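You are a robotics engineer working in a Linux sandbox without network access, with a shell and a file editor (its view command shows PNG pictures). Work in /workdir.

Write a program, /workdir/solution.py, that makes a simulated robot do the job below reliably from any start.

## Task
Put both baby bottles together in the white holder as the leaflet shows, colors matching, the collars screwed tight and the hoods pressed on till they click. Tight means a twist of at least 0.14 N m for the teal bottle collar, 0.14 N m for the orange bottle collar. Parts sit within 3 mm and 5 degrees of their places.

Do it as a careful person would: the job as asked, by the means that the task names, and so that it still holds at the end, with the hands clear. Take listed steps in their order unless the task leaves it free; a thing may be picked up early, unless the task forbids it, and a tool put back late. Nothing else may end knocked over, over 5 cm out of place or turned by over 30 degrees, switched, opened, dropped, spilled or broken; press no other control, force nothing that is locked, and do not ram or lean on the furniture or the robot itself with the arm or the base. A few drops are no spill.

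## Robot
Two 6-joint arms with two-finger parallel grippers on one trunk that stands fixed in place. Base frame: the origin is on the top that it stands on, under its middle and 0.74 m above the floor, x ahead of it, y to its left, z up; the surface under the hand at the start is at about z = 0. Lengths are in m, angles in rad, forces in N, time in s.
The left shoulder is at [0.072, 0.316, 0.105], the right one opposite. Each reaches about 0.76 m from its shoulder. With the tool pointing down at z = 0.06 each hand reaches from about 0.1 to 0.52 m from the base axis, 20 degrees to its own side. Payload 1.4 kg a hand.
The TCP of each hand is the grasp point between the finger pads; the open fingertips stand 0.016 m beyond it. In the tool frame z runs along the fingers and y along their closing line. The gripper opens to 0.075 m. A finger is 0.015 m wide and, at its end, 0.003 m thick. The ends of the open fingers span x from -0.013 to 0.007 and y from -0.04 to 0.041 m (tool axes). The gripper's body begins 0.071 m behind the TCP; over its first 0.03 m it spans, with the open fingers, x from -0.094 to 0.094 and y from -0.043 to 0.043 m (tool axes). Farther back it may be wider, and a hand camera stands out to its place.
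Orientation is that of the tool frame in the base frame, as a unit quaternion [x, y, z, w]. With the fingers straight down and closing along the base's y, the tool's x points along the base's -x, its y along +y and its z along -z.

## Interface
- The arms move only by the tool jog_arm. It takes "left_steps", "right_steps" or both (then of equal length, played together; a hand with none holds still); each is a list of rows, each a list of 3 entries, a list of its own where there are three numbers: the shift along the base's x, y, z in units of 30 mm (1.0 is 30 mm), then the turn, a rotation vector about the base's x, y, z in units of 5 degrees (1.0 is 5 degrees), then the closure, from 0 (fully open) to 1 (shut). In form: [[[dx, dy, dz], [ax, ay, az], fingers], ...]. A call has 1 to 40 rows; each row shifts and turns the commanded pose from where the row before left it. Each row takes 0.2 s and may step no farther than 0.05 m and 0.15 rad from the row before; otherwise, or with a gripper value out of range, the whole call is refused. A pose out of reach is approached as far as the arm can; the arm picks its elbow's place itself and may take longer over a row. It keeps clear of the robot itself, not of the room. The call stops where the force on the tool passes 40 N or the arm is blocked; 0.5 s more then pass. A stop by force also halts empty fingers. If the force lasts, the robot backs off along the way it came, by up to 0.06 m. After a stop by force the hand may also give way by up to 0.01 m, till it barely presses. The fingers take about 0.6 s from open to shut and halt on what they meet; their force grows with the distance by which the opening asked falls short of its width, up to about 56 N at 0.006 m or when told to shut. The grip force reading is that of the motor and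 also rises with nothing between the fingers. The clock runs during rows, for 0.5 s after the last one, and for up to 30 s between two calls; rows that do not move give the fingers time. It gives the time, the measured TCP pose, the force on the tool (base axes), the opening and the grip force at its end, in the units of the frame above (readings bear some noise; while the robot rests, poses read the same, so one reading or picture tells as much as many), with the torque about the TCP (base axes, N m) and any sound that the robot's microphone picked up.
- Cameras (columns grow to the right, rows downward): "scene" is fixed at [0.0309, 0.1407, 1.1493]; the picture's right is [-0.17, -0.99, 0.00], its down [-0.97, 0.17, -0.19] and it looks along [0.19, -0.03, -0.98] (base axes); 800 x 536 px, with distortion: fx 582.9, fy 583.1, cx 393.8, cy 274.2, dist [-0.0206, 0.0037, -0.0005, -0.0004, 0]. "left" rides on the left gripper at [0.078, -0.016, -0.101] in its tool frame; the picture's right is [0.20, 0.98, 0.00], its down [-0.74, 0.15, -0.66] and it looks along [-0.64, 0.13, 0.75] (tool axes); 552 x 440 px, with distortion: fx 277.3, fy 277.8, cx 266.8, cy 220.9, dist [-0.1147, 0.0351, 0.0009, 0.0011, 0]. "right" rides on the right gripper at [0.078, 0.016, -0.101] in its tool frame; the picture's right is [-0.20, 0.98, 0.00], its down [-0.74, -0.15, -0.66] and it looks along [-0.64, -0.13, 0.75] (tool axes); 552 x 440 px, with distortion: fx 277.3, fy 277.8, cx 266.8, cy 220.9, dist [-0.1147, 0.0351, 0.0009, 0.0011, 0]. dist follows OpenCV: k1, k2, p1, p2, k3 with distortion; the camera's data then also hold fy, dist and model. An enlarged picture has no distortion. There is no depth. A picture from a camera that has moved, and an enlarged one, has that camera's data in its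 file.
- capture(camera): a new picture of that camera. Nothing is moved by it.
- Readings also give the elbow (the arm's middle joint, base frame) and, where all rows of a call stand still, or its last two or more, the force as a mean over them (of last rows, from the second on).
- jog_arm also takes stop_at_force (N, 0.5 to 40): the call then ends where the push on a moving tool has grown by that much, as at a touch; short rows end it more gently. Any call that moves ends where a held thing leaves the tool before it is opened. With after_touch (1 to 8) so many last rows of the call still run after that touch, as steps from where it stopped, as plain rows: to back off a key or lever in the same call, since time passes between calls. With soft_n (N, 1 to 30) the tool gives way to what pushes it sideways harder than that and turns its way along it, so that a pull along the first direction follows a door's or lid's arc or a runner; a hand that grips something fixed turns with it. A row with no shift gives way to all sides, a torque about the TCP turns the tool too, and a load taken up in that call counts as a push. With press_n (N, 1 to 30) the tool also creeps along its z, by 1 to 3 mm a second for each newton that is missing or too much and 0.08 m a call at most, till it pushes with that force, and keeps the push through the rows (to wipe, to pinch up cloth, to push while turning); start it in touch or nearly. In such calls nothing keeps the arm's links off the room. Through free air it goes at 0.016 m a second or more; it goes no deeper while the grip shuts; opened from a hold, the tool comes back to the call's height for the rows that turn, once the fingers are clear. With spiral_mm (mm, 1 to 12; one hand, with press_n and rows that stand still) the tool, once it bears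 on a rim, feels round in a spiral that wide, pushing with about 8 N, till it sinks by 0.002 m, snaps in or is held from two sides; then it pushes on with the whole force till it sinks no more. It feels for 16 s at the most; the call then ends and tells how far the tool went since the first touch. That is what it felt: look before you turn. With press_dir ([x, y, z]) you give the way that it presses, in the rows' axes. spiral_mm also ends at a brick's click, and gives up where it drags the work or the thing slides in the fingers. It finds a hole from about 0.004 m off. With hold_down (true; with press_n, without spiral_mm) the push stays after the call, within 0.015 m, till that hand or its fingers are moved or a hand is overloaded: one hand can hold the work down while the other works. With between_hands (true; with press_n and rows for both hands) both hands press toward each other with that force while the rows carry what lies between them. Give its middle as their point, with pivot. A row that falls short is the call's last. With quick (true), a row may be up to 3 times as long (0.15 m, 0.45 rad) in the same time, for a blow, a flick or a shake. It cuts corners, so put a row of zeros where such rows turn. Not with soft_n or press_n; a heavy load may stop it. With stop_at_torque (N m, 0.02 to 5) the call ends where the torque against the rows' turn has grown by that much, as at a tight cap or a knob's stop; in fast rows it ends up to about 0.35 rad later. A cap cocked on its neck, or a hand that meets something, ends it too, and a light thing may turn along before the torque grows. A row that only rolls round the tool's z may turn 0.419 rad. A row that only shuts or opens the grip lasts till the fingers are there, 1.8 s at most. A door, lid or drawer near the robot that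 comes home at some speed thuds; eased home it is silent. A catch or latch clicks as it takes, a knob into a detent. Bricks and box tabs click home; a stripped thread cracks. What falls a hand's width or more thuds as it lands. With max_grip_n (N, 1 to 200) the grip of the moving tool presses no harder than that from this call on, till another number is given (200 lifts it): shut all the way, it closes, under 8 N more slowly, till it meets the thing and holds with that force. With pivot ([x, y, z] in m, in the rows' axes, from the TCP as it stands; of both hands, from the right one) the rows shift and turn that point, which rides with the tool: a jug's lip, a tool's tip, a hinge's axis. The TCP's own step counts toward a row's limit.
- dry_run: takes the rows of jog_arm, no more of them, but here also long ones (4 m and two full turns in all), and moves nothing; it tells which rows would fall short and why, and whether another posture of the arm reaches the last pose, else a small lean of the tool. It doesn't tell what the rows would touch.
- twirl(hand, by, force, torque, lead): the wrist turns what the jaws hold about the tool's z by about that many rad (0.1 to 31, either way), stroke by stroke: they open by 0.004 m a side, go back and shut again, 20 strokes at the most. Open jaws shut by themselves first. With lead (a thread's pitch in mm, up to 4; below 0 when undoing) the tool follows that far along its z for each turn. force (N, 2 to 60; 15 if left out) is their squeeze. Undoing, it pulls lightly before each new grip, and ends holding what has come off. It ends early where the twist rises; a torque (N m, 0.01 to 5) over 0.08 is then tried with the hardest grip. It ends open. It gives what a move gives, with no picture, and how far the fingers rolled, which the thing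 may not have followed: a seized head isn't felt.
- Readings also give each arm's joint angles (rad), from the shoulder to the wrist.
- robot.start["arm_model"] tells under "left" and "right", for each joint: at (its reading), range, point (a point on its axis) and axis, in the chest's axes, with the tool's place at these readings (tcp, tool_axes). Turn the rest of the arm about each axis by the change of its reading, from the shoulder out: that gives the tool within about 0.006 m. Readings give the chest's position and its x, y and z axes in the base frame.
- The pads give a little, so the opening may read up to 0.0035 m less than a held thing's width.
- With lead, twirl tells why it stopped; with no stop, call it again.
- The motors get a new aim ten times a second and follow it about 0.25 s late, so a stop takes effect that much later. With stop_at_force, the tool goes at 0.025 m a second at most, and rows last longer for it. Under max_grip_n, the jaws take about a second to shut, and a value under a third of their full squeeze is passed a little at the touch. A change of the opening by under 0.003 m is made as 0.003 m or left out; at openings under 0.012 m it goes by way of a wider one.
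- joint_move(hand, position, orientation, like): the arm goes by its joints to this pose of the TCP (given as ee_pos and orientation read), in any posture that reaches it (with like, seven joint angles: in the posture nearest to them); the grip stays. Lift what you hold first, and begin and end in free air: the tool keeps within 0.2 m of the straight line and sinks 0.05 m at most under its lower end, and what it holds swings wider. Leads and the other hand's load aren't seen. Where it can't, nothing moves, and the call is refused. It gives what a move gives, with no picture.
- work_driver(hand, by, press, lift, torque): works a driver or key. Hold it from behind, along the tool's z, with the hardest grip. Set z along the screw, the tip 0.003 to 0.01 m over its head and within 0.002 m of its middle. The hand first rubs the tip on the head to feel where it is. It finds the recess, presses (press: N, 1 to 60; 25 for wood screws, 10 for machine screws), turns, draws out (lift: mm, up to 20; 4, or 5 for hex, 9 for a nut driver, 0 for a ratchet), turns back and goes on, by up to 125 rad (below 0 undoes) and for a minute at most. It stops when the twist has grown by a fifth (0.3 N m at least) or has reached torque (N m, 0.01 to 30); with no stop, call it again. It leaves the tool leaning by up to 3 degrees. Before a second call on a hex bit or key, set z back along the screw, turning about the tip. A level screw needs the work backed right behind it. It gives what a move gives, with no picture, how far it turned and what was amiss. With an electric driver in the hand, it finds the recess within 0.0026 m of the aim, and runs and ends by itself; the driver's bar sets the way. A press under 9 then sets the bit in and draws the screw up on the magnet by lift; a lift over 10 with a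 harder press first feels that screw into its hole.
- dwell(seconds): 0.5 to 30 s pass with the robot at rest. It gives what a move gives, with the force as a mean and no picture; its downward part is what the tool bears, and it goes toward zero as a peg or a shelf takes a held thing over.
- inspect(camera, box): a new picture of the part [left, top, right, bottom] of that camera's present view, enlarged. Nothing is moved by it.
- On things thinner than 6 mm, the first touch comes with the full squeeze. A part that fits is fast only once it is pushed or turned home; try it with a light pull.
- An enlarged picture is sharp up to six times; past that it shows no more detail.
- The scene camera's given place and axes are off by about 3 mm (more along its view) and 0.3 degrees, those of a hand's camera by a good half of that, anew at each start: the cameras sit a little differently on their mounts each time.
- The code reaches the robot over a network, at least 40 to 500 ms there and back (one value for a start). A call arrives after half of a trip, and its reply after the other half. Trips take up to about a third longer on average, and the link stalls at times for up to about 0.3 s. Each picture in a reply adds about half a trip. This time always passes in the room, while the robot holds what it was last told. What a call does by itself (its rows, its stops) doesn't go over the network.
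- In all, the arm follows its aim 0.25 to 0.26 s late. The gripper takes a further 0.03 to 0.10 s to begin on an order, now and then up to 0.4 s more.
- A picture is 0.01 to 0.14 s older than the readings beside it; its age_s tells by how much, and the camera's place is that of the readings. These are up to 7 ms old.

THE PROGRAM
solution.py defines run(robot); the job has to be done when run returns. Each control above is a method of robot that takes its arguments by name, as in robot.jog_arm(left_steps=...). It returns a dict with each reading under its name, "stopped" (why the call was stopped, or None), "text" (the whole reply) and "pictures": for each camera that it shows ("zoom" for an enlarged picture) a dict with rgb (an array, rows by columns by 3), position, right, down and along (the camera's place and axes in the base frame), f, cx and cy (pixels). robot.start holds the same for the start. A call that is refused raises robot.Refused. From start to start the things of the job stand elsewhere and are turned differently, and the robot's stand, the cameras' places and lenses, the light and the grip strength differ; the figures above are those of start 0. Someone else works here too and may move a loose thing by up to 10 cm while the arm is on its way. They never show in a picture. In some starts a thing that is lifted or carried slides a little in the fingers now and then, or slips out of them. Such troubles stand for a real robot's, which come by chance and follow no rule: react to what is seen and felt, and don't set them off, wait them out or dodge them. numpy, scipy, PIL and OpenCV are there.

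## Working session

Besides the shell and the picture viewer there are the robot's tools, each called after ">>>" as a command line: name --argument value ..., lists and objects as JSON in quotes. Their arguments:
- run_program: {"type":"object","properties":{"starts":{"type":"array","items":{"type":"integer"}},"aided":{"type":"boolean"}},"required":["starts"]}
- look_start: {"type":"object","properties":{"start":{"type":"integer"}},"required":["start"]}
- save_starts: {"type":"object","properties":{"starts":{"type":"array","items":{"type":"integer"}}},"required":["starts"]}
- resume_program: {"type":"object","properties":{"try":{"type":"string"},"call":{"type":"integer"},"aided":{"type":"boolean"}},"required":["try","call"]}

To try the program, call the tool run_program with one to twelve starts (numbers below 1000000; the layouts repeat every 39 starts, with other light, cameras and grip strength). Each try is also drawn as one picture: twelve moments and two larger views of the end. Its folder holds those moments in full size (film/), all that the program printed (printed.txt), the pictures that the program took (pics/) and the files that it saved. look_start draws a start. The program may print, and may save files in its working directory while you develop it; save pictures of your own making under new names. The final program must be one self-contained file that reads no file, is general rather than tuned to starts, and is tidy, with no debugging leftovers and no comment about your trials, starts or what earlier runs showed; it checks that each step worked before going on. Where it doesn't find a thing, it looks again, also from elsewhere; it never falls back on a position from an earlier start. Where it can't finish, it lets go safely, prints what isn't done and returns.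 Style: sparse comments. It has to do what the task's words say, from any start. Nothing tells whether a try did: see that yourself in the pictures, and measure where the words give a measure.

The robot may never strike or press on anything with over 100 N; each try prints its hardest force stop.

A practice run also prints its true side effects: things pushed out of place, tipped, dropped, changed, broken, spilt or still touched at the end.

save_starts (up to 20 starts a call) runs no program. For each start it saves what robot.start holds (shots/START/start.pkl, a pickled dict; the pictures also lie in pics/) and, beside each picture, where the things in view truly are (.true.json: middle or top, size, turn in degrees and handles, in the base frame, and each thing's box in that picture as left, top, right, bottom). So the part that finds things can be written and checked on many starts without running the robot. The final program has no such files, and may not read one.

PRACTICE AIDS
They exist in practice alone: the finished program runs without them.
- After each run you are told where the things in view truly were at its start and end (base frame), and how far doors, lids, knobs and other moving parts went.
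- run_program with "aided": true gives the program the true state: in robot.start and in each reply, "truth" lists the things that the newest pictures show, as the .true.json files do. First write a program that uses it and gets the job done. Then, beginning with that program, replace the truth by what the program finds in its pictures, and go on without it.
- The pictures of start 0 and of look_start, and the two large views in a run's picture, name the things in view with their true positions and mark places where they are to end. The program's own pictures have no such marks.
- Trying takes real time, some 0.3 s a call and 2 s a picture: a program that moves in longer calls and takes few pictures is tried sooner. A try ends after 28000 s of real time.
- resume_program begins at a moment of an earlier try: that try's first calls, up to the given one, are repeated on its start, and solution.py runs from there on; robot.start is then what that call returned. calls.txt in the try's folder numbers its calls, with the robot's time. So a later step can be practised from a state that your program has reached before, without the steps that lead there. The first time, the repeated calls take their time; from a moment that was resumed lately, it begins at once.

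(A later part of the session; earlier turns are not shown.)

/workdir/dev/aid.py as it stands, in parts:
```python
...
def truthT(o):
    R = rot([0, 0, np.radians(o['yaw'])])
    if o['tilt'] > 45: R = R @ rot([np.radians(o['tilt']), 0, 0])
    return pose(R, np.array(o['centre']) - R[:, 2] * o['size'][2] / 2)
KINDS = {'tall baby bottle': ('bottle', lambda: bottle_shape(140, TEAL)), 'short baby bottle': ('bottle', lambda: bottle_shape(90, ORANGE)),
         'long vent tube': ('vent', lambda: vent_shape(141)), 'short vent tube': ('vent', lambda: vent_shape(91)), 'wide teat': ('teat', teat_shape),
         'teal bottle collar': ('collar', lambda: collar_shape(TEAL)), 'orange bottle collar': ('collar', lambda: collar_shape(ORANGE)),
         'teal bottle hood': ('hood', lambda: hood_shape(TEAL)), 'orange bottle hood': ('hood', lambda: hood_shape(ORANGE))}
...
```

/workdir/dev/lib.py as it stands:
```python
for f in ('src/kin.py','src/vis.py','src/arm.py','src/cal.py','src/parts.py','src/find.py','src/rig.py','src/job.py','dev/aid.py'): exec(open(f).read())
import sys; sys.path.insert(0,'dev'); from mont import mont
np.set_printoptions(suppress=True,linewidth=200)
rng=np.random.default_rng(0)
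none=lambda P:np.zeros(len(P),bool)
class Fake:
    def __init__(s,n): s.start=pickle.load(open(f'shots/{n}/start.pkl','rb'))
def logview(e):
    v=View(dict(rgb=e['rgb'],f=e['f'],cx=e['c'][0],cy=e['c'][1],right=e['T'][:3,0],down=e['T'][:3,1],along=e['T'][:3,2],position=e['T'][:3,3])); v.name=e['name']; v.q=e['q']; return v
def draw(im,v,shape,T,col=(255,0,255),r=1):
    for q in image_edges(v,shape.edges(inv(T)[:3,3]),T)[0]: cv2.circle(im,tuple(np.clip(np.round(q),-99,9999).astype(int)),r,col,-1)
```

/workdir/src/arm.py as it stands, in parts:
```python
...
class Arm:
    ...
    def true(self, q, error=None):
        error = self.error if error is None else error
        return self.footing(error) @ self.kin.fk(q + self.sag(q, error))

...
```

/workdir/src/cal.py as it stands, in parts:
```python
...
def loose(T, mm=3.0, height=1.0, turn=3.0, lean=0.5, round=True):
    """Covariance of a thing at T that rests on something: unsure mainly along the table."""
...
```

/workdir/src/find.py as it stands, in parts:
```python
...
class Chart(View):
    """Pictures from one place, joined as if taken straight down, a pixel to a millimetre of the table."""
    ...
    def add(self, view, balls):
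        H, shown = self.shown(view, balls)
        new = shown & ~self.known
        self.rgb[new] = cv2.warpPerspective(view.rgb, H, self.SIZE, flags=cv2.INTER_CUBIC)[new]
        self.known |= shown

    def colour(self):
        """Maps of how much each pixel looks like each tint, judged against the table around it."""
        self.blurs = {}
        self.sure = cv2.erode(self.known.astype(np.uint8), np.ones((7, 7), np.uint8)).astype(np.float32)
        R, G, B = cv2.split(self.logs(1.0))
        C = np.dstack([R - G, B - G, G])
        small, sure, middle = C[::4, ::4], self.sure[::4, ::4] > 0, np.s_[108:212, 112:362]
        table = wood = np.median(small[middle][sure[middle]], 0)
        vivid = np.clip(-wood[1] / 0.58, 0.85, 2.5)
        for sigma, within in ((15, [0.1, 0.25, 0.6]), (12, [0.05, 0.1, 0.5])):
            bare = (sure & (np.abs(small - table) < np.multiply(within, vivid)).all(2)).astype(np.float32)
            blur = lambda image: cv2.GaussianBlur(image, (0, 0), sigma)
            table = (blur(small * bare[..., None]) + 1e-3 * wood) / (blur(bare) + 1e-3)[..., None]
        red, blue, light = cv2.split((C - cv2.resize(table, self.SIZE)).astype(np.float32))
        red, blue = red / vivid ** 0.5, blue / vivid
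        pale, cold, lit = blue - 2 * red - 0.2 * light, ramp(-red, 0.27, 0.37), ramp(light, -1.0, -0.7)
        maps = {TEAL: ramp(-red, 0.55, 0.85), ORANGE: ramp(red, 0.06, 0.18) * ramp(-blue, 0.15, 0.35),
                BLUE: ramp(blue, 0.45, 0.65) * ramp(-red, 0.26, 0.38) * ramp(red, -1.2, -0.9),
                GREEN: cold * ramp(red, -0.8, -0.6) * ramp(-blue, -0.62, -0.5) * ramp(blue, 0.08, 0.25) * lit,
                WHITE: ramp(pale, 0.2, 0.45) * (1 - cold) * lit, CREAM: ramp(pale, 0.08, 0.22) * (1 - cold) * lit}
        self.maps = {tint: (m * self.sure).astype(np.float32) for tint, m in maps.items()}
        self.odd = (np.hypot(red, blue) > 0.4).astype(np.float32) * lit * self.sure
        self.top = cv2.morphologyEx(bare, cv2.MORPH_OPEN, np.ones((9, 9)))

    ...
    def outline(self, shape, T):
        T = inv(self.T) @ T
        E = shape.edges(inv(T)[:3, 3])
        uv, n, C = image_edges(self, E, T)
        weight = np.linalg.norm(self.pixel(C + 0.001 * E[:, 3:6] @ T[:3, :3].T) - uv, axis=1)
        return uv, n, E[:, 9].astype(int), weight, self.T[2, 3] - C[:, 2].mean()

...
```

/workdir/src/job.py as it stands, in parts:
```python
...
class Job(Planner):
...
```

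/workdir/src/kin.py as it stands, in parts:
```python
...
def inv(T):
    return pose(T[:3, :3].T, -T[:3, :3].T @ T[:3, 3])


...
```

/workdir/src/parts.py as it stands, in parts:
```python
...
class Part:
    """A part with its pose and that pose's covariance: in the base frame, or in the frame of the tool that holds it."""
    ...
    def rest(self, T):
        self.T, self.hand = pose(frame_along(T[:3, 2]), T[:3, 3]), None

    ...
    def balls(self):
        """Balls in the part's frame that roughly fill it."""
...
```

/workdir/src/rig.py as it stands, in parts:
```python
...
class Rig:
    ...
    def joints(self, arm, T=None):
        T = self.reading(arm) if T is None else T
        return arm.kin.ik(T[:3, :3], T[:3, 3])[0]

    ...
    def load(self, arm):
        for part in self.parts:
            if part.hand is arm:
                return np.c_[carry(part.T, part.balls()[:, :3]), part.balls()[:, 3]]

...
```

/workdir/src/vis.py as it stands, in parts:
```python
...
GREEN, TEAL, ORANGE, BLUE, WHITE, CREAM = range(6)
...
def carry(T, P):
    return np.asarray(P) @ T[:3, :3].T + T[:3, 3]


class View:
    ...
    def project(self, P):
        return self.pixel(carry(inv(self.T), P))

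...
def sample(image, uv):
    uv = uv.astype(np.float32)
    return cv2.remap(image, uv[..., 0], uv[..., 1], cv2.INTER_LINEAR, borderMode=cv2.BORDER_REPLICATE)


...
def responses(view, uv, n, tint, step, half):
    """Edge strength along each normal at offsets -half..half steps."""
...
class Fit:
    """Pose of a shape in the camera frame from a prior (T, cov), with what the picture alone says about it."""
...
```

>>> run_program --starts '[42,50,55,58,70,74,53,64]' --aided true

```text
start 42: the program ran to its end; ended at 34 s after 23 calls; force stops 0; side effects: none; picture: runs/019_start42/film.png
truly, at the start (base frame, m): bottle holder middle [0.22, -0.226, 0.016], turned -76.0 degrees; tall baby bottle middle [0.308, -0.009, 0.07], turned 55.0 degrees; long vent tube middle [0.536, 0.099, 0.013], turned 78.0 degrees; wide teat middle [0.436, 0.22, 0.019], turned -113.0 degrees; short baby bottle middle [0.208, 0.116, 0.045], turned 113.0 degrees; short vent tube middle [0.039, -0.116, 0.013], turned 15.0 degrees; wide teat middle [0.443, -0.214, 0.019], turned -96.0 degrees; teal bottle collar middle [0.33, -0.561, 0.01], turned -84.0 degrees; teal bottle hood middle [0.409, -0.394, 0.024], turned -11.0 degrees; orange bottle collar middle [0.165, -0.456, 0.01], turned -5.0 degrees; orange bottle hood middle [0.278, -0.438, 0.024], turned -173.0 degrees; leaflet middle [0.598, -0.2, 0.133], turned -90.0 degrees; drying stand middle [0.41, 0.035, 0.023], turned -90.0 degrees
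truly, at the end (base frame, m): bottle holder middle [0.22, -0.226, 0.016], turned -76.0 degrees; tall baby bottle middle [0.308, -0.009, 0.07], turned 55.0 degrees; long vent tube middle [0.536, 0.099, 0.013], turned 78.0 degrees; wide teat middle [0.436, 0.22, 0.019], turned -113.0 degrees; short baby bottle middle [0.208, 0.116, 0.045], turned 113.0 degrees; short vent tube middle [0.039, -0.116, 0.013], turned 15.0 degrees; wide teat middle [0.443, -0.214, 0.019], turned -96.0 degrees; teal bottle collar middle [0.33, -0.561, 0.01], turned -84.0 degrees; teal bottle hood middle [0.409, -0.394, 0.024], turned -11.0 degrees; orange bottle collar middle [0.165, -0.456, 0.01], turned -5.0 degrees; orange bottle hood middle [0.278, -0.438, 0.024], turned -173.0 degrees; drying stand middle [0.41, 0.035, 0.023], turned -90.0 degrees; leaflet middle [0.598, -0.2, 0.133], turned -90.0 degrees

start 50: the program ran to its end; ended at 34 s after 23 calls; force stops 0; side effects: none; picture: runs/019_start50/film.png
truly, at the start (base frame, m): bottle holder middle [0.234, 0.12, 0.016], turned 96.0 degrees; tall baby bottle middle [0.195, 0.372, 0.027], turned 170.0 degrees; long vent tube middle [0.403, 0.322, 0.015], turned 137.0 degrees; wide teat middle [0.435, -0.055, 0.019], turned 3.0 degrees; short baby bottle middle [0.528, 0.333, 0.045], turned 81.0 degrees; short vent tube middle [0.261, 0.493, 0.013], turned -39.0 degrees; wide teat middle [0.297, 0.385, 0.019], turned -168.0 degrees; teal bottle collar middle [0.154, -0.323, 0.01], turned 86.0 degrees; teal bottle hood middle [0.143, -0.13, 0.024], turned -34.0 degrees; orange bottle collar middle [0.316, -0.154, 0.01], turned 85.0 degrees; orange bottle hood middle [0.387, -0.294, 0.024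], turned 143.0 degrees; pink button rim middle [0.315, -0.49, 0.012], turned -90.0 degrees; blue button rim middle [0.245, -0.49, 0.012], turned -90.0 degrees; orange button rim middle [0.385, -0.56, 0.012], turned -90.0 degrees; red button rim middle [0.315, -0.56, 0.012], turned -90.0 degrees; purple button rim middle [0.245, -0.56, 0.012], turned -90.0 degrees
truly, at the end (base frame, m): bottle holder middle [0.234, 0.12, 0.016], turned 96.0 degrees; tall baby bottle middle [0.195, 0.372, 0.027], turned 170.0 degrees; long vent tube middle [0.403, 0.322, 0.015], turned 137.0 degrees; wide teat middle [0.435, -0.055, 0.019], turned 3.0 degrees; short baby bottle middle [0.528, 0.333, 0.045], turned 81.0 degrees; short vent tube middle [0.261, 0.493, 0.013], turned -39.0 degrees; wide teat middle [0.297, 0.385, 0.019], turned -168.0 degrees; teal bottle collar middle [0.154, -0.323, 0.01], turned 86.0 degrees; teal bottle hood middle [0.143, -0.13, 0.024], turned -34.0 degrees; orange bottle collar middle [0.316, -0.154, 0.01], turned 85.0 degrees; drying stand middle [0.409, 0.253, 0.023], turned -83.0 degrees; leaflet middle [0.604, 0.05, 0.133], turned -90.0 degrees; pink button rim middle [0.315, -0.49, 0.012], turned -90.0 degrees

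start 55: the program ran to its end; ended at 30 s after 23 calls; force stops 0; side effects: none; picture: runs/019_start55/film.png
truly, at the start (base frame, m): bottle holder middle [0.149, -0.027, 0.016], turned 115.0 degrees; tall baby bottle middle [0.367, 0.56, 0.07], turned -160.0 degrees; long vent tube middle [0.367, 0.013, 0.013], turned 177.0 degrees; wide teat middle [0.29, 0.12, 0.019], turned -47.0 degrees; short baby bottle middle [0.299, 0.455, 0.045], turned -79.0 degrees; short vent tube middle [0.379, 0.487, 0.013], turned 95.0 degrees; wide teat middle [0.208, 0.446, 0.019], turned 138.0 degrees; teal bottle collar middle [0.197, -0.265, 0.01], turned -104.0 degrees; teal bottle hood middle [0.332, -0.109, 0.024], turned 80.0 degrees; orange bottle collar middle [0.258, 0.273, 0.01], turned 111.0 degrees; orange bottle hood middle [0.378, -0.295, 0.024], turned 160.0 degrees; pink button rim middle [0.315, -0.44, 0.012], turned -90.0 degrees; blue button rim middle [0.245, -0.44, 0.012], turned -90.0 degrees; orange button rim middle [0.385, -0.51, 0.012], turned -90.0 degrees; red button rim middle [0.315, -0.51, 0.012], turned -90.0 degrees; purple button rim middle [0.245, -0.51, 0.012], turned -90.0 degrees
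truly, at the end (base frame, m): bottle holder middle [0.149, -0.027, 0.016], turned 115.0 degrees; tall baby bottle middle [0.367, 0.56, 0.07], turned -160.0 degrees; long vent tube middle [0.367, 0.013, 0.013], turned 177.0 degrees; wide teat middle [0.29, 0.12, 0.019], turned -47.0 degrees; short baby bottle middle [0.299, 0.455, 0.045], turned -79.0 degrees; short vent tube middle [0.379, 0.487, 0.013], turned 95.0 degrees; wide teat middle [0.208, 0.446, 0.019], turned 138.0 degrees; teal bottle collar middle [0.197, -0.265, 0.01], turned -104.0 degrees; teal bottle hood middle [0.332, -0.109, 0.024], turned 80.0 degrees; orange bottle collar middle [0.258, 0.273, 0.01], turned 111.0 degrees; drying stand middle [0.41, 0.335, 0.023], turned -90.0 degrees; leaflet middle [0.579, 0.1, 0.133], turned -95.0 degrees

start 58: the program ran to its end; ended at 34 s after 23 calls; force stops 0; side effects: none; picture: runs/019_start58/film.png
truly, at the start (base frame, m): bottle holder middle [0.386, 0.147, 0.016], turned -92.0 degrees; tall baby bottle middle [0.26, 0.728, 0.07], turned 84.0 degrees; long vent tube middle [0.141, 0.453, 0.013], turned 120.0 degrees; wide teat middle [0.441, 0.539, 0.023], turned -148.0 degrees; short baby bottle middle [0.293, 0.512, 0.045], turned 173.0 degrees; short vent tube middle [0.579, 0.568, 0.013], turned -74.0 degrees; wide teat middle [0.274, 0.591, 0.019], turned 72.0 degrees; teal bottle collar middle [0.087, 0.101, 0.01], turned -50.0 degrees; teal bottle hood middle [0.278, 0.303, 0.024], turned -84.0 degrees; orange bottle collar middle [0.421, 0.349, 0.01], turned 105.0 degrees; orange bottle hood middle [0.236, -0.1, 0.024], turned 30.0 degrees; orange button rim middle [0.385, -0.31, 0.012], turned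 -90.0 degrees; green button rim middle [0.385, -0.38, 0.012], turned -90.0 degrees; red button rim middle [0.315, -0.31, 0.012], turned -90.0 degrees; pink button rim middle [0.315, -0.24, 0.012], turned -90.0 degrees; teal button rim middle [0.315, -0.38, 0.012], turned -90.0 degrees
truly, at the end (base frame, m): bottle holder middle [0.386, 0.147, 0.016], turned -92.0 degrees; tall baby bottle middle [0.26, 0.728, 0.07], turned 84.0 degrees; long vent tube middle [0.141, 0.453, 0.013], turned 120.0 degrees; wide teat middle [0.441, 0.539, 0.023], turned -148.0 degrees; short baby bottle middle [0.293, 0.512, 0.045], turned 173.0 degrees; short vent tube middle [0.579, 0.568, 0.013], turned -74.0 degrees; wide teat middle [0.274, 0.591, 0.019], turned 72.0 degrees; teal bottle collar middle [0.087, 0.101, 0.01], turned -50.0 degrees; teal bottle hood middle [0.278, 0.303, 0.024], turned -84.0 degrees; orange bottle collar middle [0.421, 0.349, 0.01], turned 105.0 degrees; orange bottle hood middle [0.236, -0.1, 0.024], turned 30.0 degrees; blue button rim middle [0.245, -0.24, 0.012], turned -90.0 degrees; pink button rim middle [0.315, -0.24, 0.012], turned -90.0 degrees; purple button rim middle [0.245, -0.31, 0.012], turned -90.0 degrees; red button rim middle [0.315, -0.31, 0.012], turned -90.0 degrees; orange button rim middle [0.385, -0.31, 0.012], turned -90.0 degrees

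start 70: the program ran to its end; ended at 32 s after 23 calls; force stops 0; side effects: none; picture: runs/019_start70/film.png
truly, at the start (base frame, m): bottle holder middle [0.356, -0.147, 0.016], turned 148.0 degrees; tall baby bottle middle [0.185, -0.029, 0.07], turned -8.0 degrees; long vent tube middle [0.372, 0.148, 0.013], turned -176.0 degrees; wide teat middle [0.254, 0.328, 0.019], turned 159.0 degrees; short baby bottle middle [0.181, 0.097, 0.045], turned -37.0 degrees; short vent tube middle [0.279, 0.002, 0.013], turned 90.0 degrees; wide teat middle [0.406, 0.39, 0.012], turned -22.0 degrees; teal bottle collar middle [0.321, -0.447, 0.01], turned -27.0 degrees; teal bottle hood middle [0.178, -0.187, 0.024], turned 144.0 degrees; orange bottle hood middle [0.309, -0.335, 0.024], turned -82.0 degrees; drying stand middle [0.436, 0.153, 0.023], turned -90.0 degrees; leaflet middle [0.598, -0.158, 0.133], turned -88.0 degrees; pink button rim middle [0.315, -0.64, 0.012], turned -90.0 degrees; blue button rim middle [0.245, -0.64, 0.012], turned -90.0 degrees; orange button rim middle [0.385, -0.71, 0.012], turned -90.0 degrees; red button rim middle [0.315, -0.71, 0.012], turned -90.0 degrees
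truly, at the end (base frame, m): bottle holder middle [0.356, -0.147, 0.016], turned 148.0 degrees; tall baby bottle middle [0.185, -0.029, 0.07], turned -8.0 degrees; long vent tube middle [0.372, 0.148, 0.013], turned -176.0 degrees; wide teat middle [0.254, 0.328, 0.019], turned 159.0 degrees; short baby bottle middle [0.181, 0.097, 0.045], turned -37.0 degrees; short vent tube middle [0.279, 0.002, 0.013], turned 90.0 degrees; wide teat middle [0.406, 0.39, 0.012], turned -22.0 degrees; teal bottle collar middle [0.321, -0.447, 0.01], turned -27.0 degrees; teal bottle hood middle [0.178, -0.187, 0.024], turned 144.0 degrees; orange bottle collar middle [0.204, -0.358, 0.01], turned 71.0 degrees; orange bottle hood middle [0.309, -0.335, 0.024], turned -82.0 degrees; drying stand middle [0.436, 0.153, 0.023], turned -90.0 degrees; leaflet middle [0.598, -0.158, 0.133], turned -88.0 degrees

start 74: the program ran to its end; ended at 32 s after 23 calls; force stops 0; side effects: none; picture: runs/019_start74/film.png
truly, at the start (base frame, m): bottle holder middle [0.32, -0.228, 0.016], turned -92.0 degrees; tall baby bottle middle [0.274, 0.103, 0.07], turned 112.0 degrees; long vent tube middle [0.331, 0.252, 0.013], turned 177.0 degrees; wide teat middle [0.317, -0.003, 0.019], turned 92.0 degrees; short baby bottle middle [0.447, -0.155, 0.045], turned -117.0 degrees; short vent tube middle [0.079, -0.106, 0.013], turned 88.0 degrees; wide teat middle [0.431, -0.296, 0.019], turned 101.0 degrees; teal bottle collar middle [0.151, -0.462, 0.01], turned -142.0 degrees; teal bottle hood middle [0.417, -0.457, 0.024], turned 94.0 degrees; orange bottle collar middle [0.264, -0.53, 0.01], turned -41.0 degrees; leaflet middle [0.601, -0.162, 0.133],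 turned -89.0 degrees; drying stand middle [0.41, 0.035, 0.023], turned -90.0 degrees
truly, at the end (base frame, m): bottle holder middle [0.32, -0.228, 0.016], turned -92.0 degrees; long vent tube middle [0.331, 0.252, 0.013], turned 177.0 degrees; wide teat middle [0.317, -0.003, 0.019], turned 92.0 degrees; short baby bottle middle [0.447, -0.155, 0.045], turned -117.0 degrees; short vent tube middle [0.079, -0.106, 0.013], turned 88.0 degrees; wide teat middle [0.431, -0.296, 0.019], turned 101.0 degrees; teal bottle collar middle [0.151, -0.462, 0.01], turned -142.0 degrees; teal bottle hood middle [0.417, -0.457, 0.024], turned 94.0 degrees; orange bottle collar middle [0.264, -0.53, 0.01], turned -41.0 degrees; drying stand middle [0.41, 0.035, 0.023], turned -90.0 degrees; leaflet middle [0.601, -0.162, 0.133], turned -89.0 degrees

start 53: the program ran to its end; ended at 29 s after 23 calls; force stops 0; side effects: none; picture: runs/019_start53/film.png
truly, at the start (base frame, m): bottle holder middle [0.297, 0.067, 0.016], turned -92.0 degrees; tall baby bottle middle [0.173, 0.342, 0.07], turned 113.0 degrees; long vent tube middle [0.255, 0.239, 0.013], turned 65.0 degrees; wide teat middle [0.414, 0.127, 0.019], turned 34.0 degrees; short baby bottle middle [0.187, 0.04, 0.045], turned 35.0 degrees; short vent tube middle [0.354, 0.492, 0.017], turned 38.0 degrees; wide teat middle [0.571, 0.455, 0.019], turned -109.0 degrees; teal bottle collar middle [0.234, -0.093, 0.01], turned -88.0 degrees; teal bottle hood middle [0.12, -0.196, 0.024], turned 180.0 degrees; orange bottle collar middle [0.347, -0.121, 0.01], turned -62.0 degrees; orange bottle hood middle [0.461, -0.146, 0.024], turned -118.0 degrees; pink button rim middle [0.315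, -0.44, 0.012], turned -90.0 degrees; orange button rim middle [0.385, -0.51, 0.012], turned -90.0 degrees; red button rim middle [0.315, -0.51, 0.012], turned -90.0 degrees; drying stand middle [0.41, 0.335, 0.023], turned -90.0 degrees; purple button rim middle [0.245, -0.51, 0.012], turned -90.0 degrees
truly, at the end (base frame, m): bottle holder middle [0.297, 0.067, 0.016], turned -92.0 degrees; tall baby bottle middle [0.173, 0.342, 0.07], turned 113.0 degrees; long vent tube middle [0.255, 0.239, 0.013], turned 65.0 degrees; wide teat middle [0.414, 0.127, 0.019], turned 34.0 degrees; short baby bottle middle [0.187, 0.04, 0.045], turned 35.0 degrees; short vent tube middle [0.354, 0.492, 0.017], turned 38.0 degrees; wide teat middle [0.571, 0.455, 0.019], turned -109.0 degrees; teal bottle collar middle [0.234, -0.093, 0.01], turned -88.0 degrees; teal bottle hood middle [0.12, -0.196, 0.024], turned 180.0 degrees; orange bottle collar middle [0.347, -0.121, 0.01], turned -62.0 degrees; orange bottle hood middle [0.461, -0.146, 0.024], turned -118.0 degrees; drying stand middle [0.41, 0.335, 0.023], turned -90.0 degrees; leaflet middle [0.589, 0.161, 0.133], turned -92.0 degrees; pink button rim middle [0.315, -0.44, 0.012], turned -90.0 degrees

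start 64: the program ran to its end; ended at 31 s after 23 calls; force stops 0; side effects: none; picture: runs/019_start64/film.png
truly, at the start (base frame, m): bottle holder middle [0.36, 0.067, 0.016], turned 170.0 degrees; tall baby bottle middle [0.529, 0.364, 0.07], turned 90.0 degrees; long vent tube middle [0.342, 0.255, 0.013], turned 174.0 degrees; wide teat middle [0.232, 0.387, 0.019], turned -75.0 degrees; short baby bottle middle [0.275, 0.219, 0.045], turned -168.0 degrees; short vent tube middle [0.172, 0.256, 0.013], turned 26.0 degrees; wide teat middle [0.443, 0.487, 0.019], turned -65.0 degrees; teal bottle collar middle [0.288, -0.291, 0.01], turned 57.0 degrees; teal bottle hood middle [0.106, -0.042, 0.024], turned 89.0 degrees; orange bottle collar middle [0.442, -0.053, 0.01], turned 5.0 degrees; orange bottle hood middle [0.357, -0.076, 0.024], turned 34.0 degrees; pink button rim middle [0.315, -0.49, 0.012], turned -90.0 degrees; orange button rim middle [0.385, -0.56, 0.012], turned -90.0 degrees; green button rim middle [0.385, -0.63, 0.012], turned -90.0 degrees; drying stand middle [0.41, 0.285, 0.023], turned -90.0 degrees; teal button rim middle [0.315, -0.63, 0.012], turned -90.0 degrees
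truly, at the end (base frame, m): bottle holder middle [0.36, 0.067, 0.016], turned 170.0 degrees; tall baby bottle middle [0.529, 0.364, 0.07], turned 90.0 degrees; long vent tube middle [0.342, 0.255, 0.013], turned 174.0 degrees; wide teat middle [0.232, 0.387, 0.019], turned -75.0 degrees; short baby bottle middle [0.275, 0.219, 0.045], turned -168.0 degrees; short vent tube middle [0.172, 0.256, 0.013], turned 26.0 degrees; wide teat middle [0.443, 0.487, 0.019], turned -65.0 degrees; teal bottle collar middle [0.288, -0.291, 0.01], turned 57.0 degrees; teal bottle hood middle [0.106, -0.042, 0.024], turned 89.0 degrees; orange bottle collar middle [0.442, -0.053, 0.01], turned 5.0 degrees; orange bottle hood middle [0.357, -0.076, 0.024], turned 34.0 degrees; drying stand middle [0.41, 0.285, 0.023], turned -90.0 degrees; leaflet middle [0.604, 0.05, 0.133], turned -90.0 degrees
```

```bash
cd /workdir && mkdir -p tiles && for d in runs/019_*; do cp $d/tiles.pkl tiles/${d##*start}.pkl; done; ls -la tiles; cat > dev/td.py <<'P'
exec(open('dev/lib.py').read())
import json,os
def armballs(job,grow=0.02):
    out=[]
    for a in job.arms.values():
        C,r=a.balls(job.joints(a)); out.append(np.c_[C,r+grow])
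    return np.vstack(out)
def truth_of(n):
    th=json.load(open(f'shots/{n%39}/pics/000_scene.true.json'))['things']
    if n%39==31: th.append({'name':'wide teat','centre':[0.406,0.39,0.012],'size':[.042,.042,.038],'yaw':-22,'tilt':115})
    return th
def chart(n):
    if n<39:
        job=Job(Fake(n)); v=job.lens['scene']; c=Chart(v.T[:3,3]); c.add(v,armballs(job))
    else:
        L=pickle.load(open(f'tiles/{n}.pkl','rb')); job=Job(Fake(n%39)); c=Chart(L[0]['T'][:3,3])
        for e in L: c.add(logview(e),e['balls']+[0,0,0,.02])
    c.colour(); return job,c
if __name__=='__main__':
    ims=[]
    for n in map(int,sys.argv[1:]):
        job,c=chart(n); m=c.maps
        im=sum(m[t][...,None]*np.array(col) for t,col in((TEAL,(0,160,160)),(ORANGE,(255,110,0)),(BLUE,(0,0,255)),(GREEN,(0,200,0)),(WHITE,(110,110,110)),(CREAM,(130,0,60))))
        ims.append(cv2.resize(np.hstack([c.rgb[100:,50:1850],np.clip(im,0,255).astype(np.uint8)[100:,50:1850]]),None,fx=.5,fy=.5,interpolation=cv2.INTER_AREA))
    cv2.imwrite('/tmp/m.png',np.vstack(ims)[...,::-1])
P
OMP_NUM_THREADS=1 python dev/td.py 42 74 53
```

```text
total 121396
drwxr-xr-x  2 agent agent     4096 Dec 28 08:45 .
drwxr-xr-x 11 agent agent     4096 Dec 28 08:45 ..
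-rw-r--r--  1 agent agent 15532700 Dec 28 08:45 42.pkl
-rw-r--r--  1 agent agent 15537540 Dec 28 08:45 50.pkl
-rw-r--r--  1 agent agent 15536511 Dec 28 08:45 53.pkl
-rw-r--r--  1 agent agent 15537540 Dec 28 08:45 55.pkl
-rw-r--r--  1 agent agent 15536408 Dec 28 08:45 58.pkl
-rw-r--r--  1 agent agent 15534583 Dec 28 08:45 64.pkl
-rw-r--r--  1 agent agent 15534436 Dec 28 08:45 70.pkl
-rw-r--r--  1 agent agent 15530954 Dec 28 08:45 74.pkl
```

View /tmp/m.png

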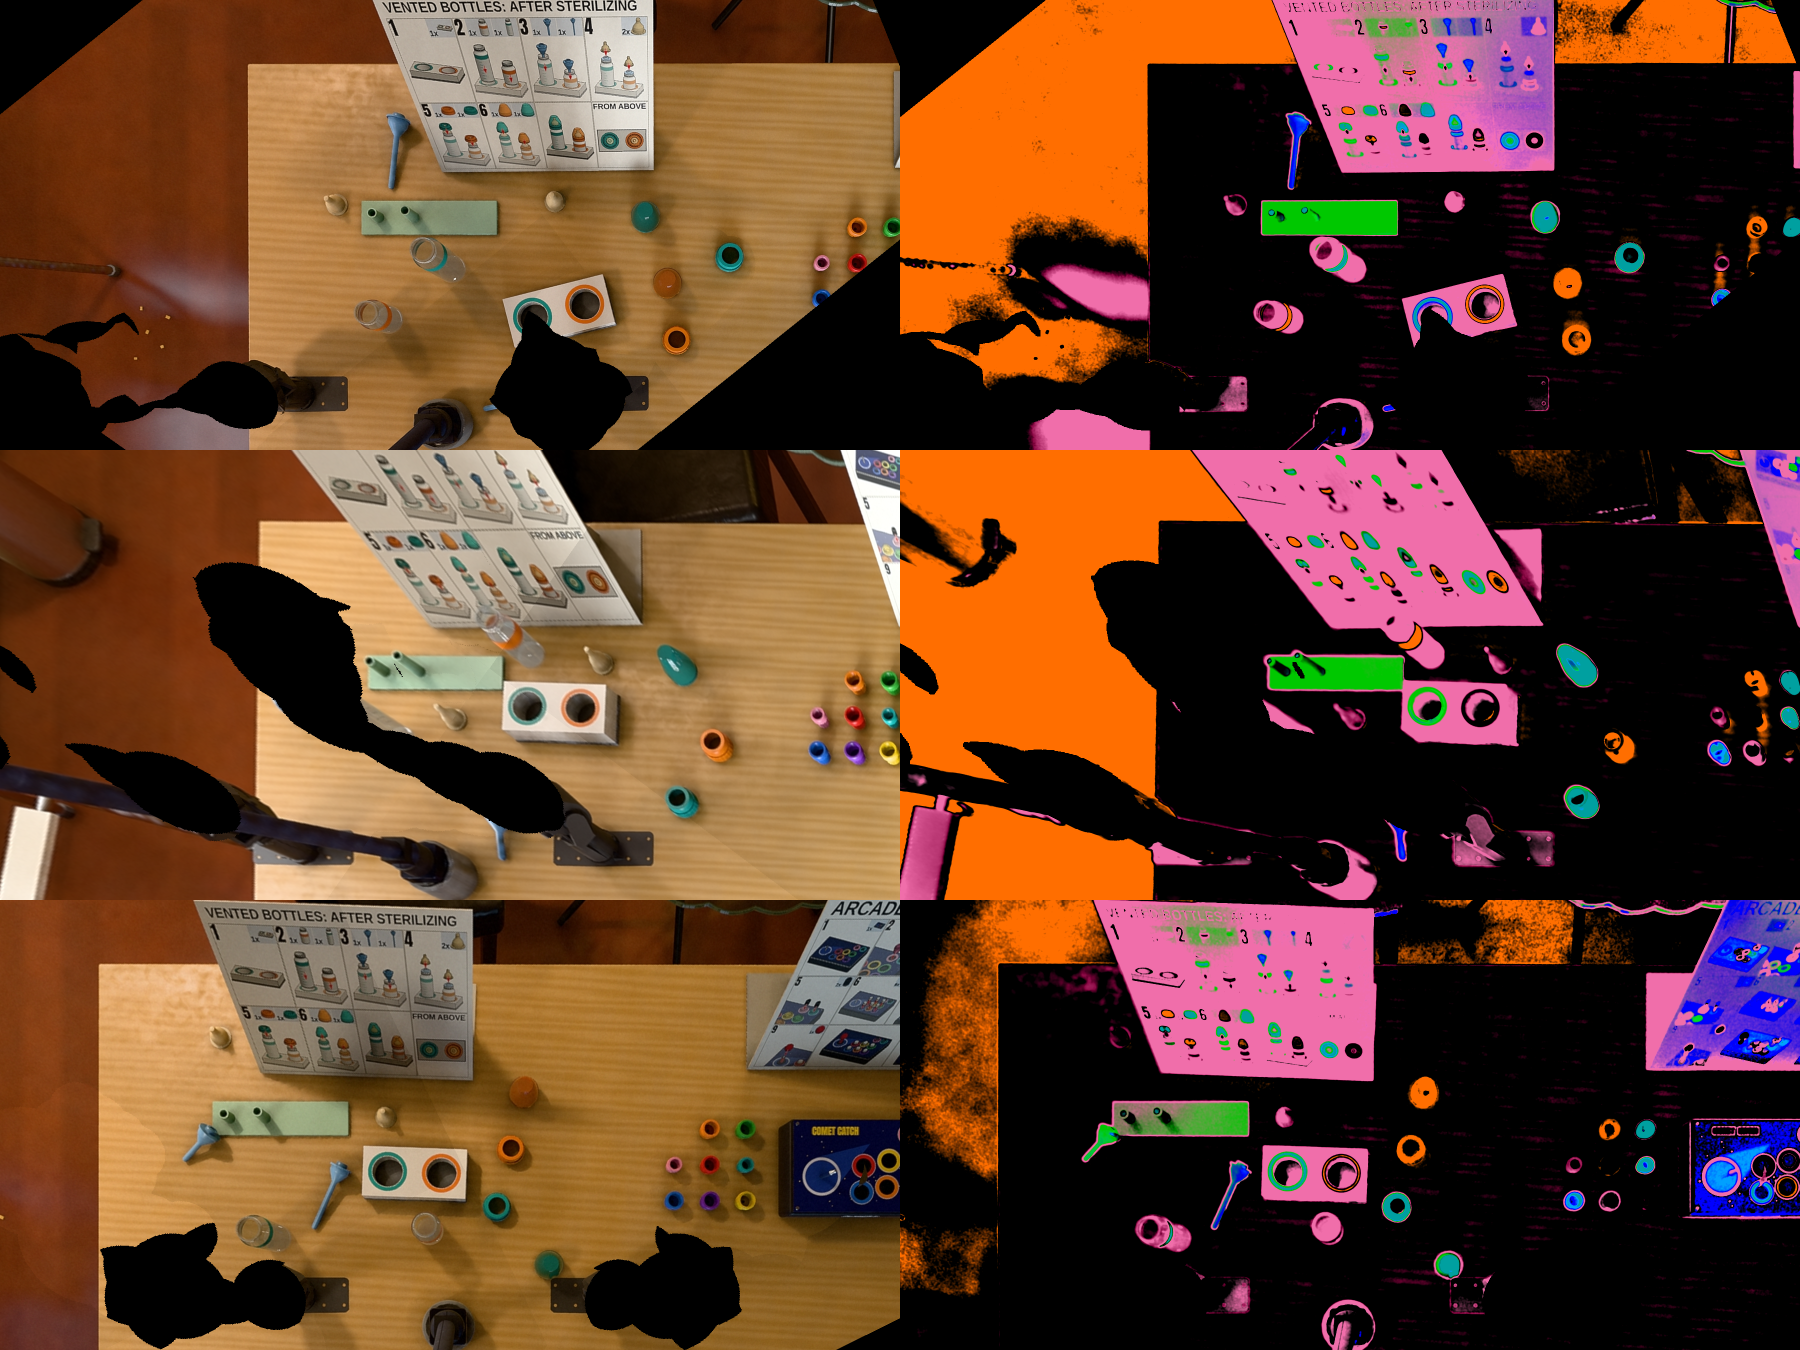

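```bash
cd /workdir && cat > dev/td3.py <<'P'
exec(open('dev/td.py').read().split("if __name__")[0])
# features of the true poses (refined), to see what real parts look like
def feats(c,shape,T):
    uv,n,tints,weight,_=c.outline(shape,T); seen=weight*sample(c.sure,uv[None])[0]
    r=np.clip(responses(c,uv,n,tints,1.3,2).max(1),0,None)
    f=lambda d:np.choose(tints,[sample(c.maps[t],(uv+d*n)[None])[0] for t in range(6)])
    m=lambda x:seen@x/(seen.sum()+1e-9)
    return [seen.sum()/weight.sum(),m(r*r/(r*r+.07**2)),m(r*r/(r*r+.04**2)),m(f(-3)),m(f(3)),np.median(r[seen>0]) if seen.any() else 0]
R={}
for n in list(range(0,39,2))+[42,50,55,58,70,74,53,64]:
    job,c=chart(n)
    for o in truth_of(n):
        if o['name'] in KINDS:
            k,mk=KINDS[o['name']]; p=Part(o['name'],k,mk()); p.rest(truthT(o))
            if not c.known[tuple(np.clip(c.project(carry(p.T,p.outline())).astype(int),0,[1899,999]).T[::-1])].mean()>.9: continue
            T=c.T@Fit(c,p.shape,inv(c.T)@p.T,loose(p.T,5,1,3,.3),c.hidden,rng).T
            R.setdefault(o['name'],[]).append(feats(c,p.shape,T)+[n])
for k,v in R.items():
    v=np.array(v); print(k,len(v)); print(np.round(np.percentile(v[:,1:6],[0,10,50,90],axis=0),2).T.tolist(), v[np.argsort(v[:,1])[:3],-1], v[np.argsort(v[:,3])[:3],-1])
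P
OMP_NUM_THREADS=1 python dev/td3.py
```

```text
tall baby bottle 17
[[0.54, 0.62, 0.8, 0.86], [0.66, 0.73, 0.88, 0.91], [0.21, 0.25, 0.51, 0.62], [0.0, 0.0, 0.0, 0.02], [0.08, 0.11, 0.18, 0.3]] [24. 34. 12.] [8. 2. 6.]
long vent tube 17
[[0.53, 0.91, 0.95, 0.98], [0.59, 0.97, 0.98, 0.99], [0.32, 0.5, 0.82, 1.0], [0.0, 0.0, 0.0, 0.03], [0.06, 0.24, 0.37, 0.58]] [ 4. 14. 26.] [12. 10. 24.]
wide teat 44
[[0.46, 0.66, 0.92, 0.96], [0.54, 0.74, 0.97, 0.99], [0.39, 0.65, 0.87, 1.0], [0.0, 0.0, 0.01, 0.18], [0.05, 0.14, 0.28, 0.4]] [36. 70. 70.] [70. 70. 36.]
short vent tube 19
[[0.43, 0.48, 0.94, 0.98], [0.5, 0.56, 0.98, 0.99], [0.07, 0.29, 0.83, 1.0], [0.0, 0.0, 0.0, 0.16], [0.03, 0.07, 0.36, 0.57]] [16. 55.  6.] [53. 12. 14.]
teal bottle collar 20
[[0.86, 0.98, 0.98, 0.99], [0.91, 0.99, 0.99, 1.0], [0.6, 0.87, 0.95, 1.0], [0.02, 0.09, 0.21, 0.31], [0.3, 0.49, 0.54, 0.78]] [74. 14. 10.] [74. 30. 22.]
teal bottle hood 20
[[0.83, 0.87, 0.93, 0.97], [0.93, 0.95, 0.98, 0.99], [0.0, 0.01, 0.3, 0.47], [0.0, 0.0, 0.0, 0.0], [0.17, 0.21, 0.29, 0.37]] [20. 32. 50.] [50. 64. 53.]
orange bottle collar 20
[[0.72, 0.79, 0.89, 0.96], [0.85, 0.88, 0.96, 0.99], [0.63, 0.8, 0.98, 1.0], [0.02, 0.17, 0.32, 0.51], [0.12, 0.19, 0.25, 0.41]] [32. 26.  4.] [74. 32. 64.]
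orange bottle hood 20
[[0.78, 0.82, 0.87, 0.92], [0.89, 0.92, 0.95, 0.97], [0.5, 0.64, 0.85, 0.95], [0.0, 0.01, 0.05, 0.16], [0.16, 0.17, 0.21, 0.27]] [22.  0. 26.] [30. 12. 64.]
short baby bottle 25
[[0.32, 0.49, 0.6, 0.72], [0.34, 0.54, 0.65, 0.77], [0.01, 0.17, 0.3, 0.59], [0.0, 0.0, 0.0, 0.02], [0.0, 0.11, 0.21, 0.31]] [38. 18. 28.] [53. 38. 64.]
```

```bash
cd /workdir && sed -i 's/        pale, cold, lit = /        self.dbg = red, blue, light, vivid\n        pale, cold, lit = /' src/find.py && cat > dev/td4.py <<'P'
exec(open('dev/td.py').read().split("if __name__")[0])
R={}; tiles=[]
for n in list(range(0,39,2))+[42,50,55,58,70,74,53,64]:
    job,c=chart(n)
    for o in truth_of(n):
        if o['name'] in KINDS:
            k,mk=KINDS[o['name']]; p=Part(o['name'],k,mk()); p.rest(truthT(o))
            if not c.known[tuple(np.clip(c.project(carry(p.T,p.outline())).astype(int),0,[1899,999]).T[::-1])].mean()>.9: continue
            T=c.T@Fit(c,p.shape,inv(c.T)@p.T,loose(p.T,5,1,3,.3),c.hidden,rng).T
            uv,nn,tints,weight,_=c.outline(p.shape,T)
            for t in np.unique(tints):
                v=[np.median(sample(m.astype(np.float32),(uv-3*nn)[tints==t][None])) for m in c.dbg[:3]]
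                R.setdefault((o['name'],t),[]).append(v)
            if o['name']=='short baby bottle' or (o['name']=='tall baby bottle' and n>38):
                u,v=c.project(carry(T,[0,0,p.shape.height/2])).astype(int); im=c.rgb.copy(); draw(im,c,p.shape,inv(c.T)@T,r=0)
                tiles.append(cv2.resize(np.hstack([a[v-70:v+70,u-70:u+70] for a in(c.rgb,im)]),None,fx=1.5,fy=1.5))
for k,v in R.items():
    print(k,np.round(np.percentile(v,[0,10,50,90,100],axis=0),2).T.tolist())
tiles=tiles[-20:]
cv2.imwrite('/tmp/m.png',np.vstack([np.hstack(tiles[i:i+4]) for i in range(0,20,4)])[...,::-1])
P
OMP_NUM_THREADS=1 python dev/td4.py
```

```text
('tall baby bottle', np.int64(1)) [[-0.58, -0.35, -0.23, -0.14, -0.12], [0.08, 0.17, 0.38, 0.48, 0.58], [-0.36, -0.24, -0.05, 0.07, 0.21]]
('tall baby bottle', np.int64(4)) [[-0.18, -0.17, -0.13, -0.07, -0.07], [0.1, 0.13, 0.3, 0.4, 0.45], [-0.18, -0.13, -0.01, 0.07, 0.14]]
('long vent tube', np.int64(3)) [[-0.58, -0.57, -0.45, -0.39, -0.37], [0.53, 0.56, 0.67, 0.78, 0.85], [-0.41, -0.31, -0.04, 0.31, 0.33]]
('wide teat', np.int64(5)) [[-0.34, -0.13, -0.1, -0.07, -0.01], [0.02, 0.13, 0.21, 0.3, 0.37], [-0.18, -0.04, 0.07, 0.17, 0.25]]
('short vent tube', np.int64(3)) [[-0.56, -0.54, -0.46, -0.26, -0.01], [0.02, 0.37, 0.67, 0.79, 0.83], [-0.36, -0.31, -0.1, 0.1, 0.28]]
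('teal bottle collar', np.int64(1)) [[-1.81, -1.62, -1.35, -1.12, -0.77], [0.42, 0.45, 0.52, 0.55, 0.63], [-0.11, -0.05, 0.03, 0.12, 0.22]]
('teal bottle hood', np.int64(1)) [[-0.9, -0.69, -0.51, -0.29, -0.26], [0.14, 0.15, 0.34, 0.41, 0.47], [-0.35, -0.32, -0.19, -0.1, -0.06]]
('orange bottle collar', np.int64(2)) [[0.22, 0.24, 0.28, 0.33, 0.34], [-1.08, -1.01, -0.62, -0.38, -0.31], [-0.35, -0.28, -0.14, -0.03, 0.04]]
('orange bottle hood', np.int64(2)) [[0.17, 0.19, 0.22, 0.27, 0.31], [-0.69, -0.61, -0.44, -0.35, -0.25], [-0.56, -0.44, -0.33, -0.24, -0.23]]
('short baby bottle', np.int64(2)) [[-0.1, -0.09, -0.05, 0.06, 0.16], [-0.07, 0.02, 0.28, 0.34, 0.38], [-0.16, -0.11, -0.05, 0.07, 0.13]]
('short baby bottle', np.int64(4)) [[-0.16, -0.15, -0.11, -0.08, 0.01], [0.15, 0.24, 0.33, 0.4, 0.44], [-0.18, -0.06, 0.01, 0.11, 0.25]]
```

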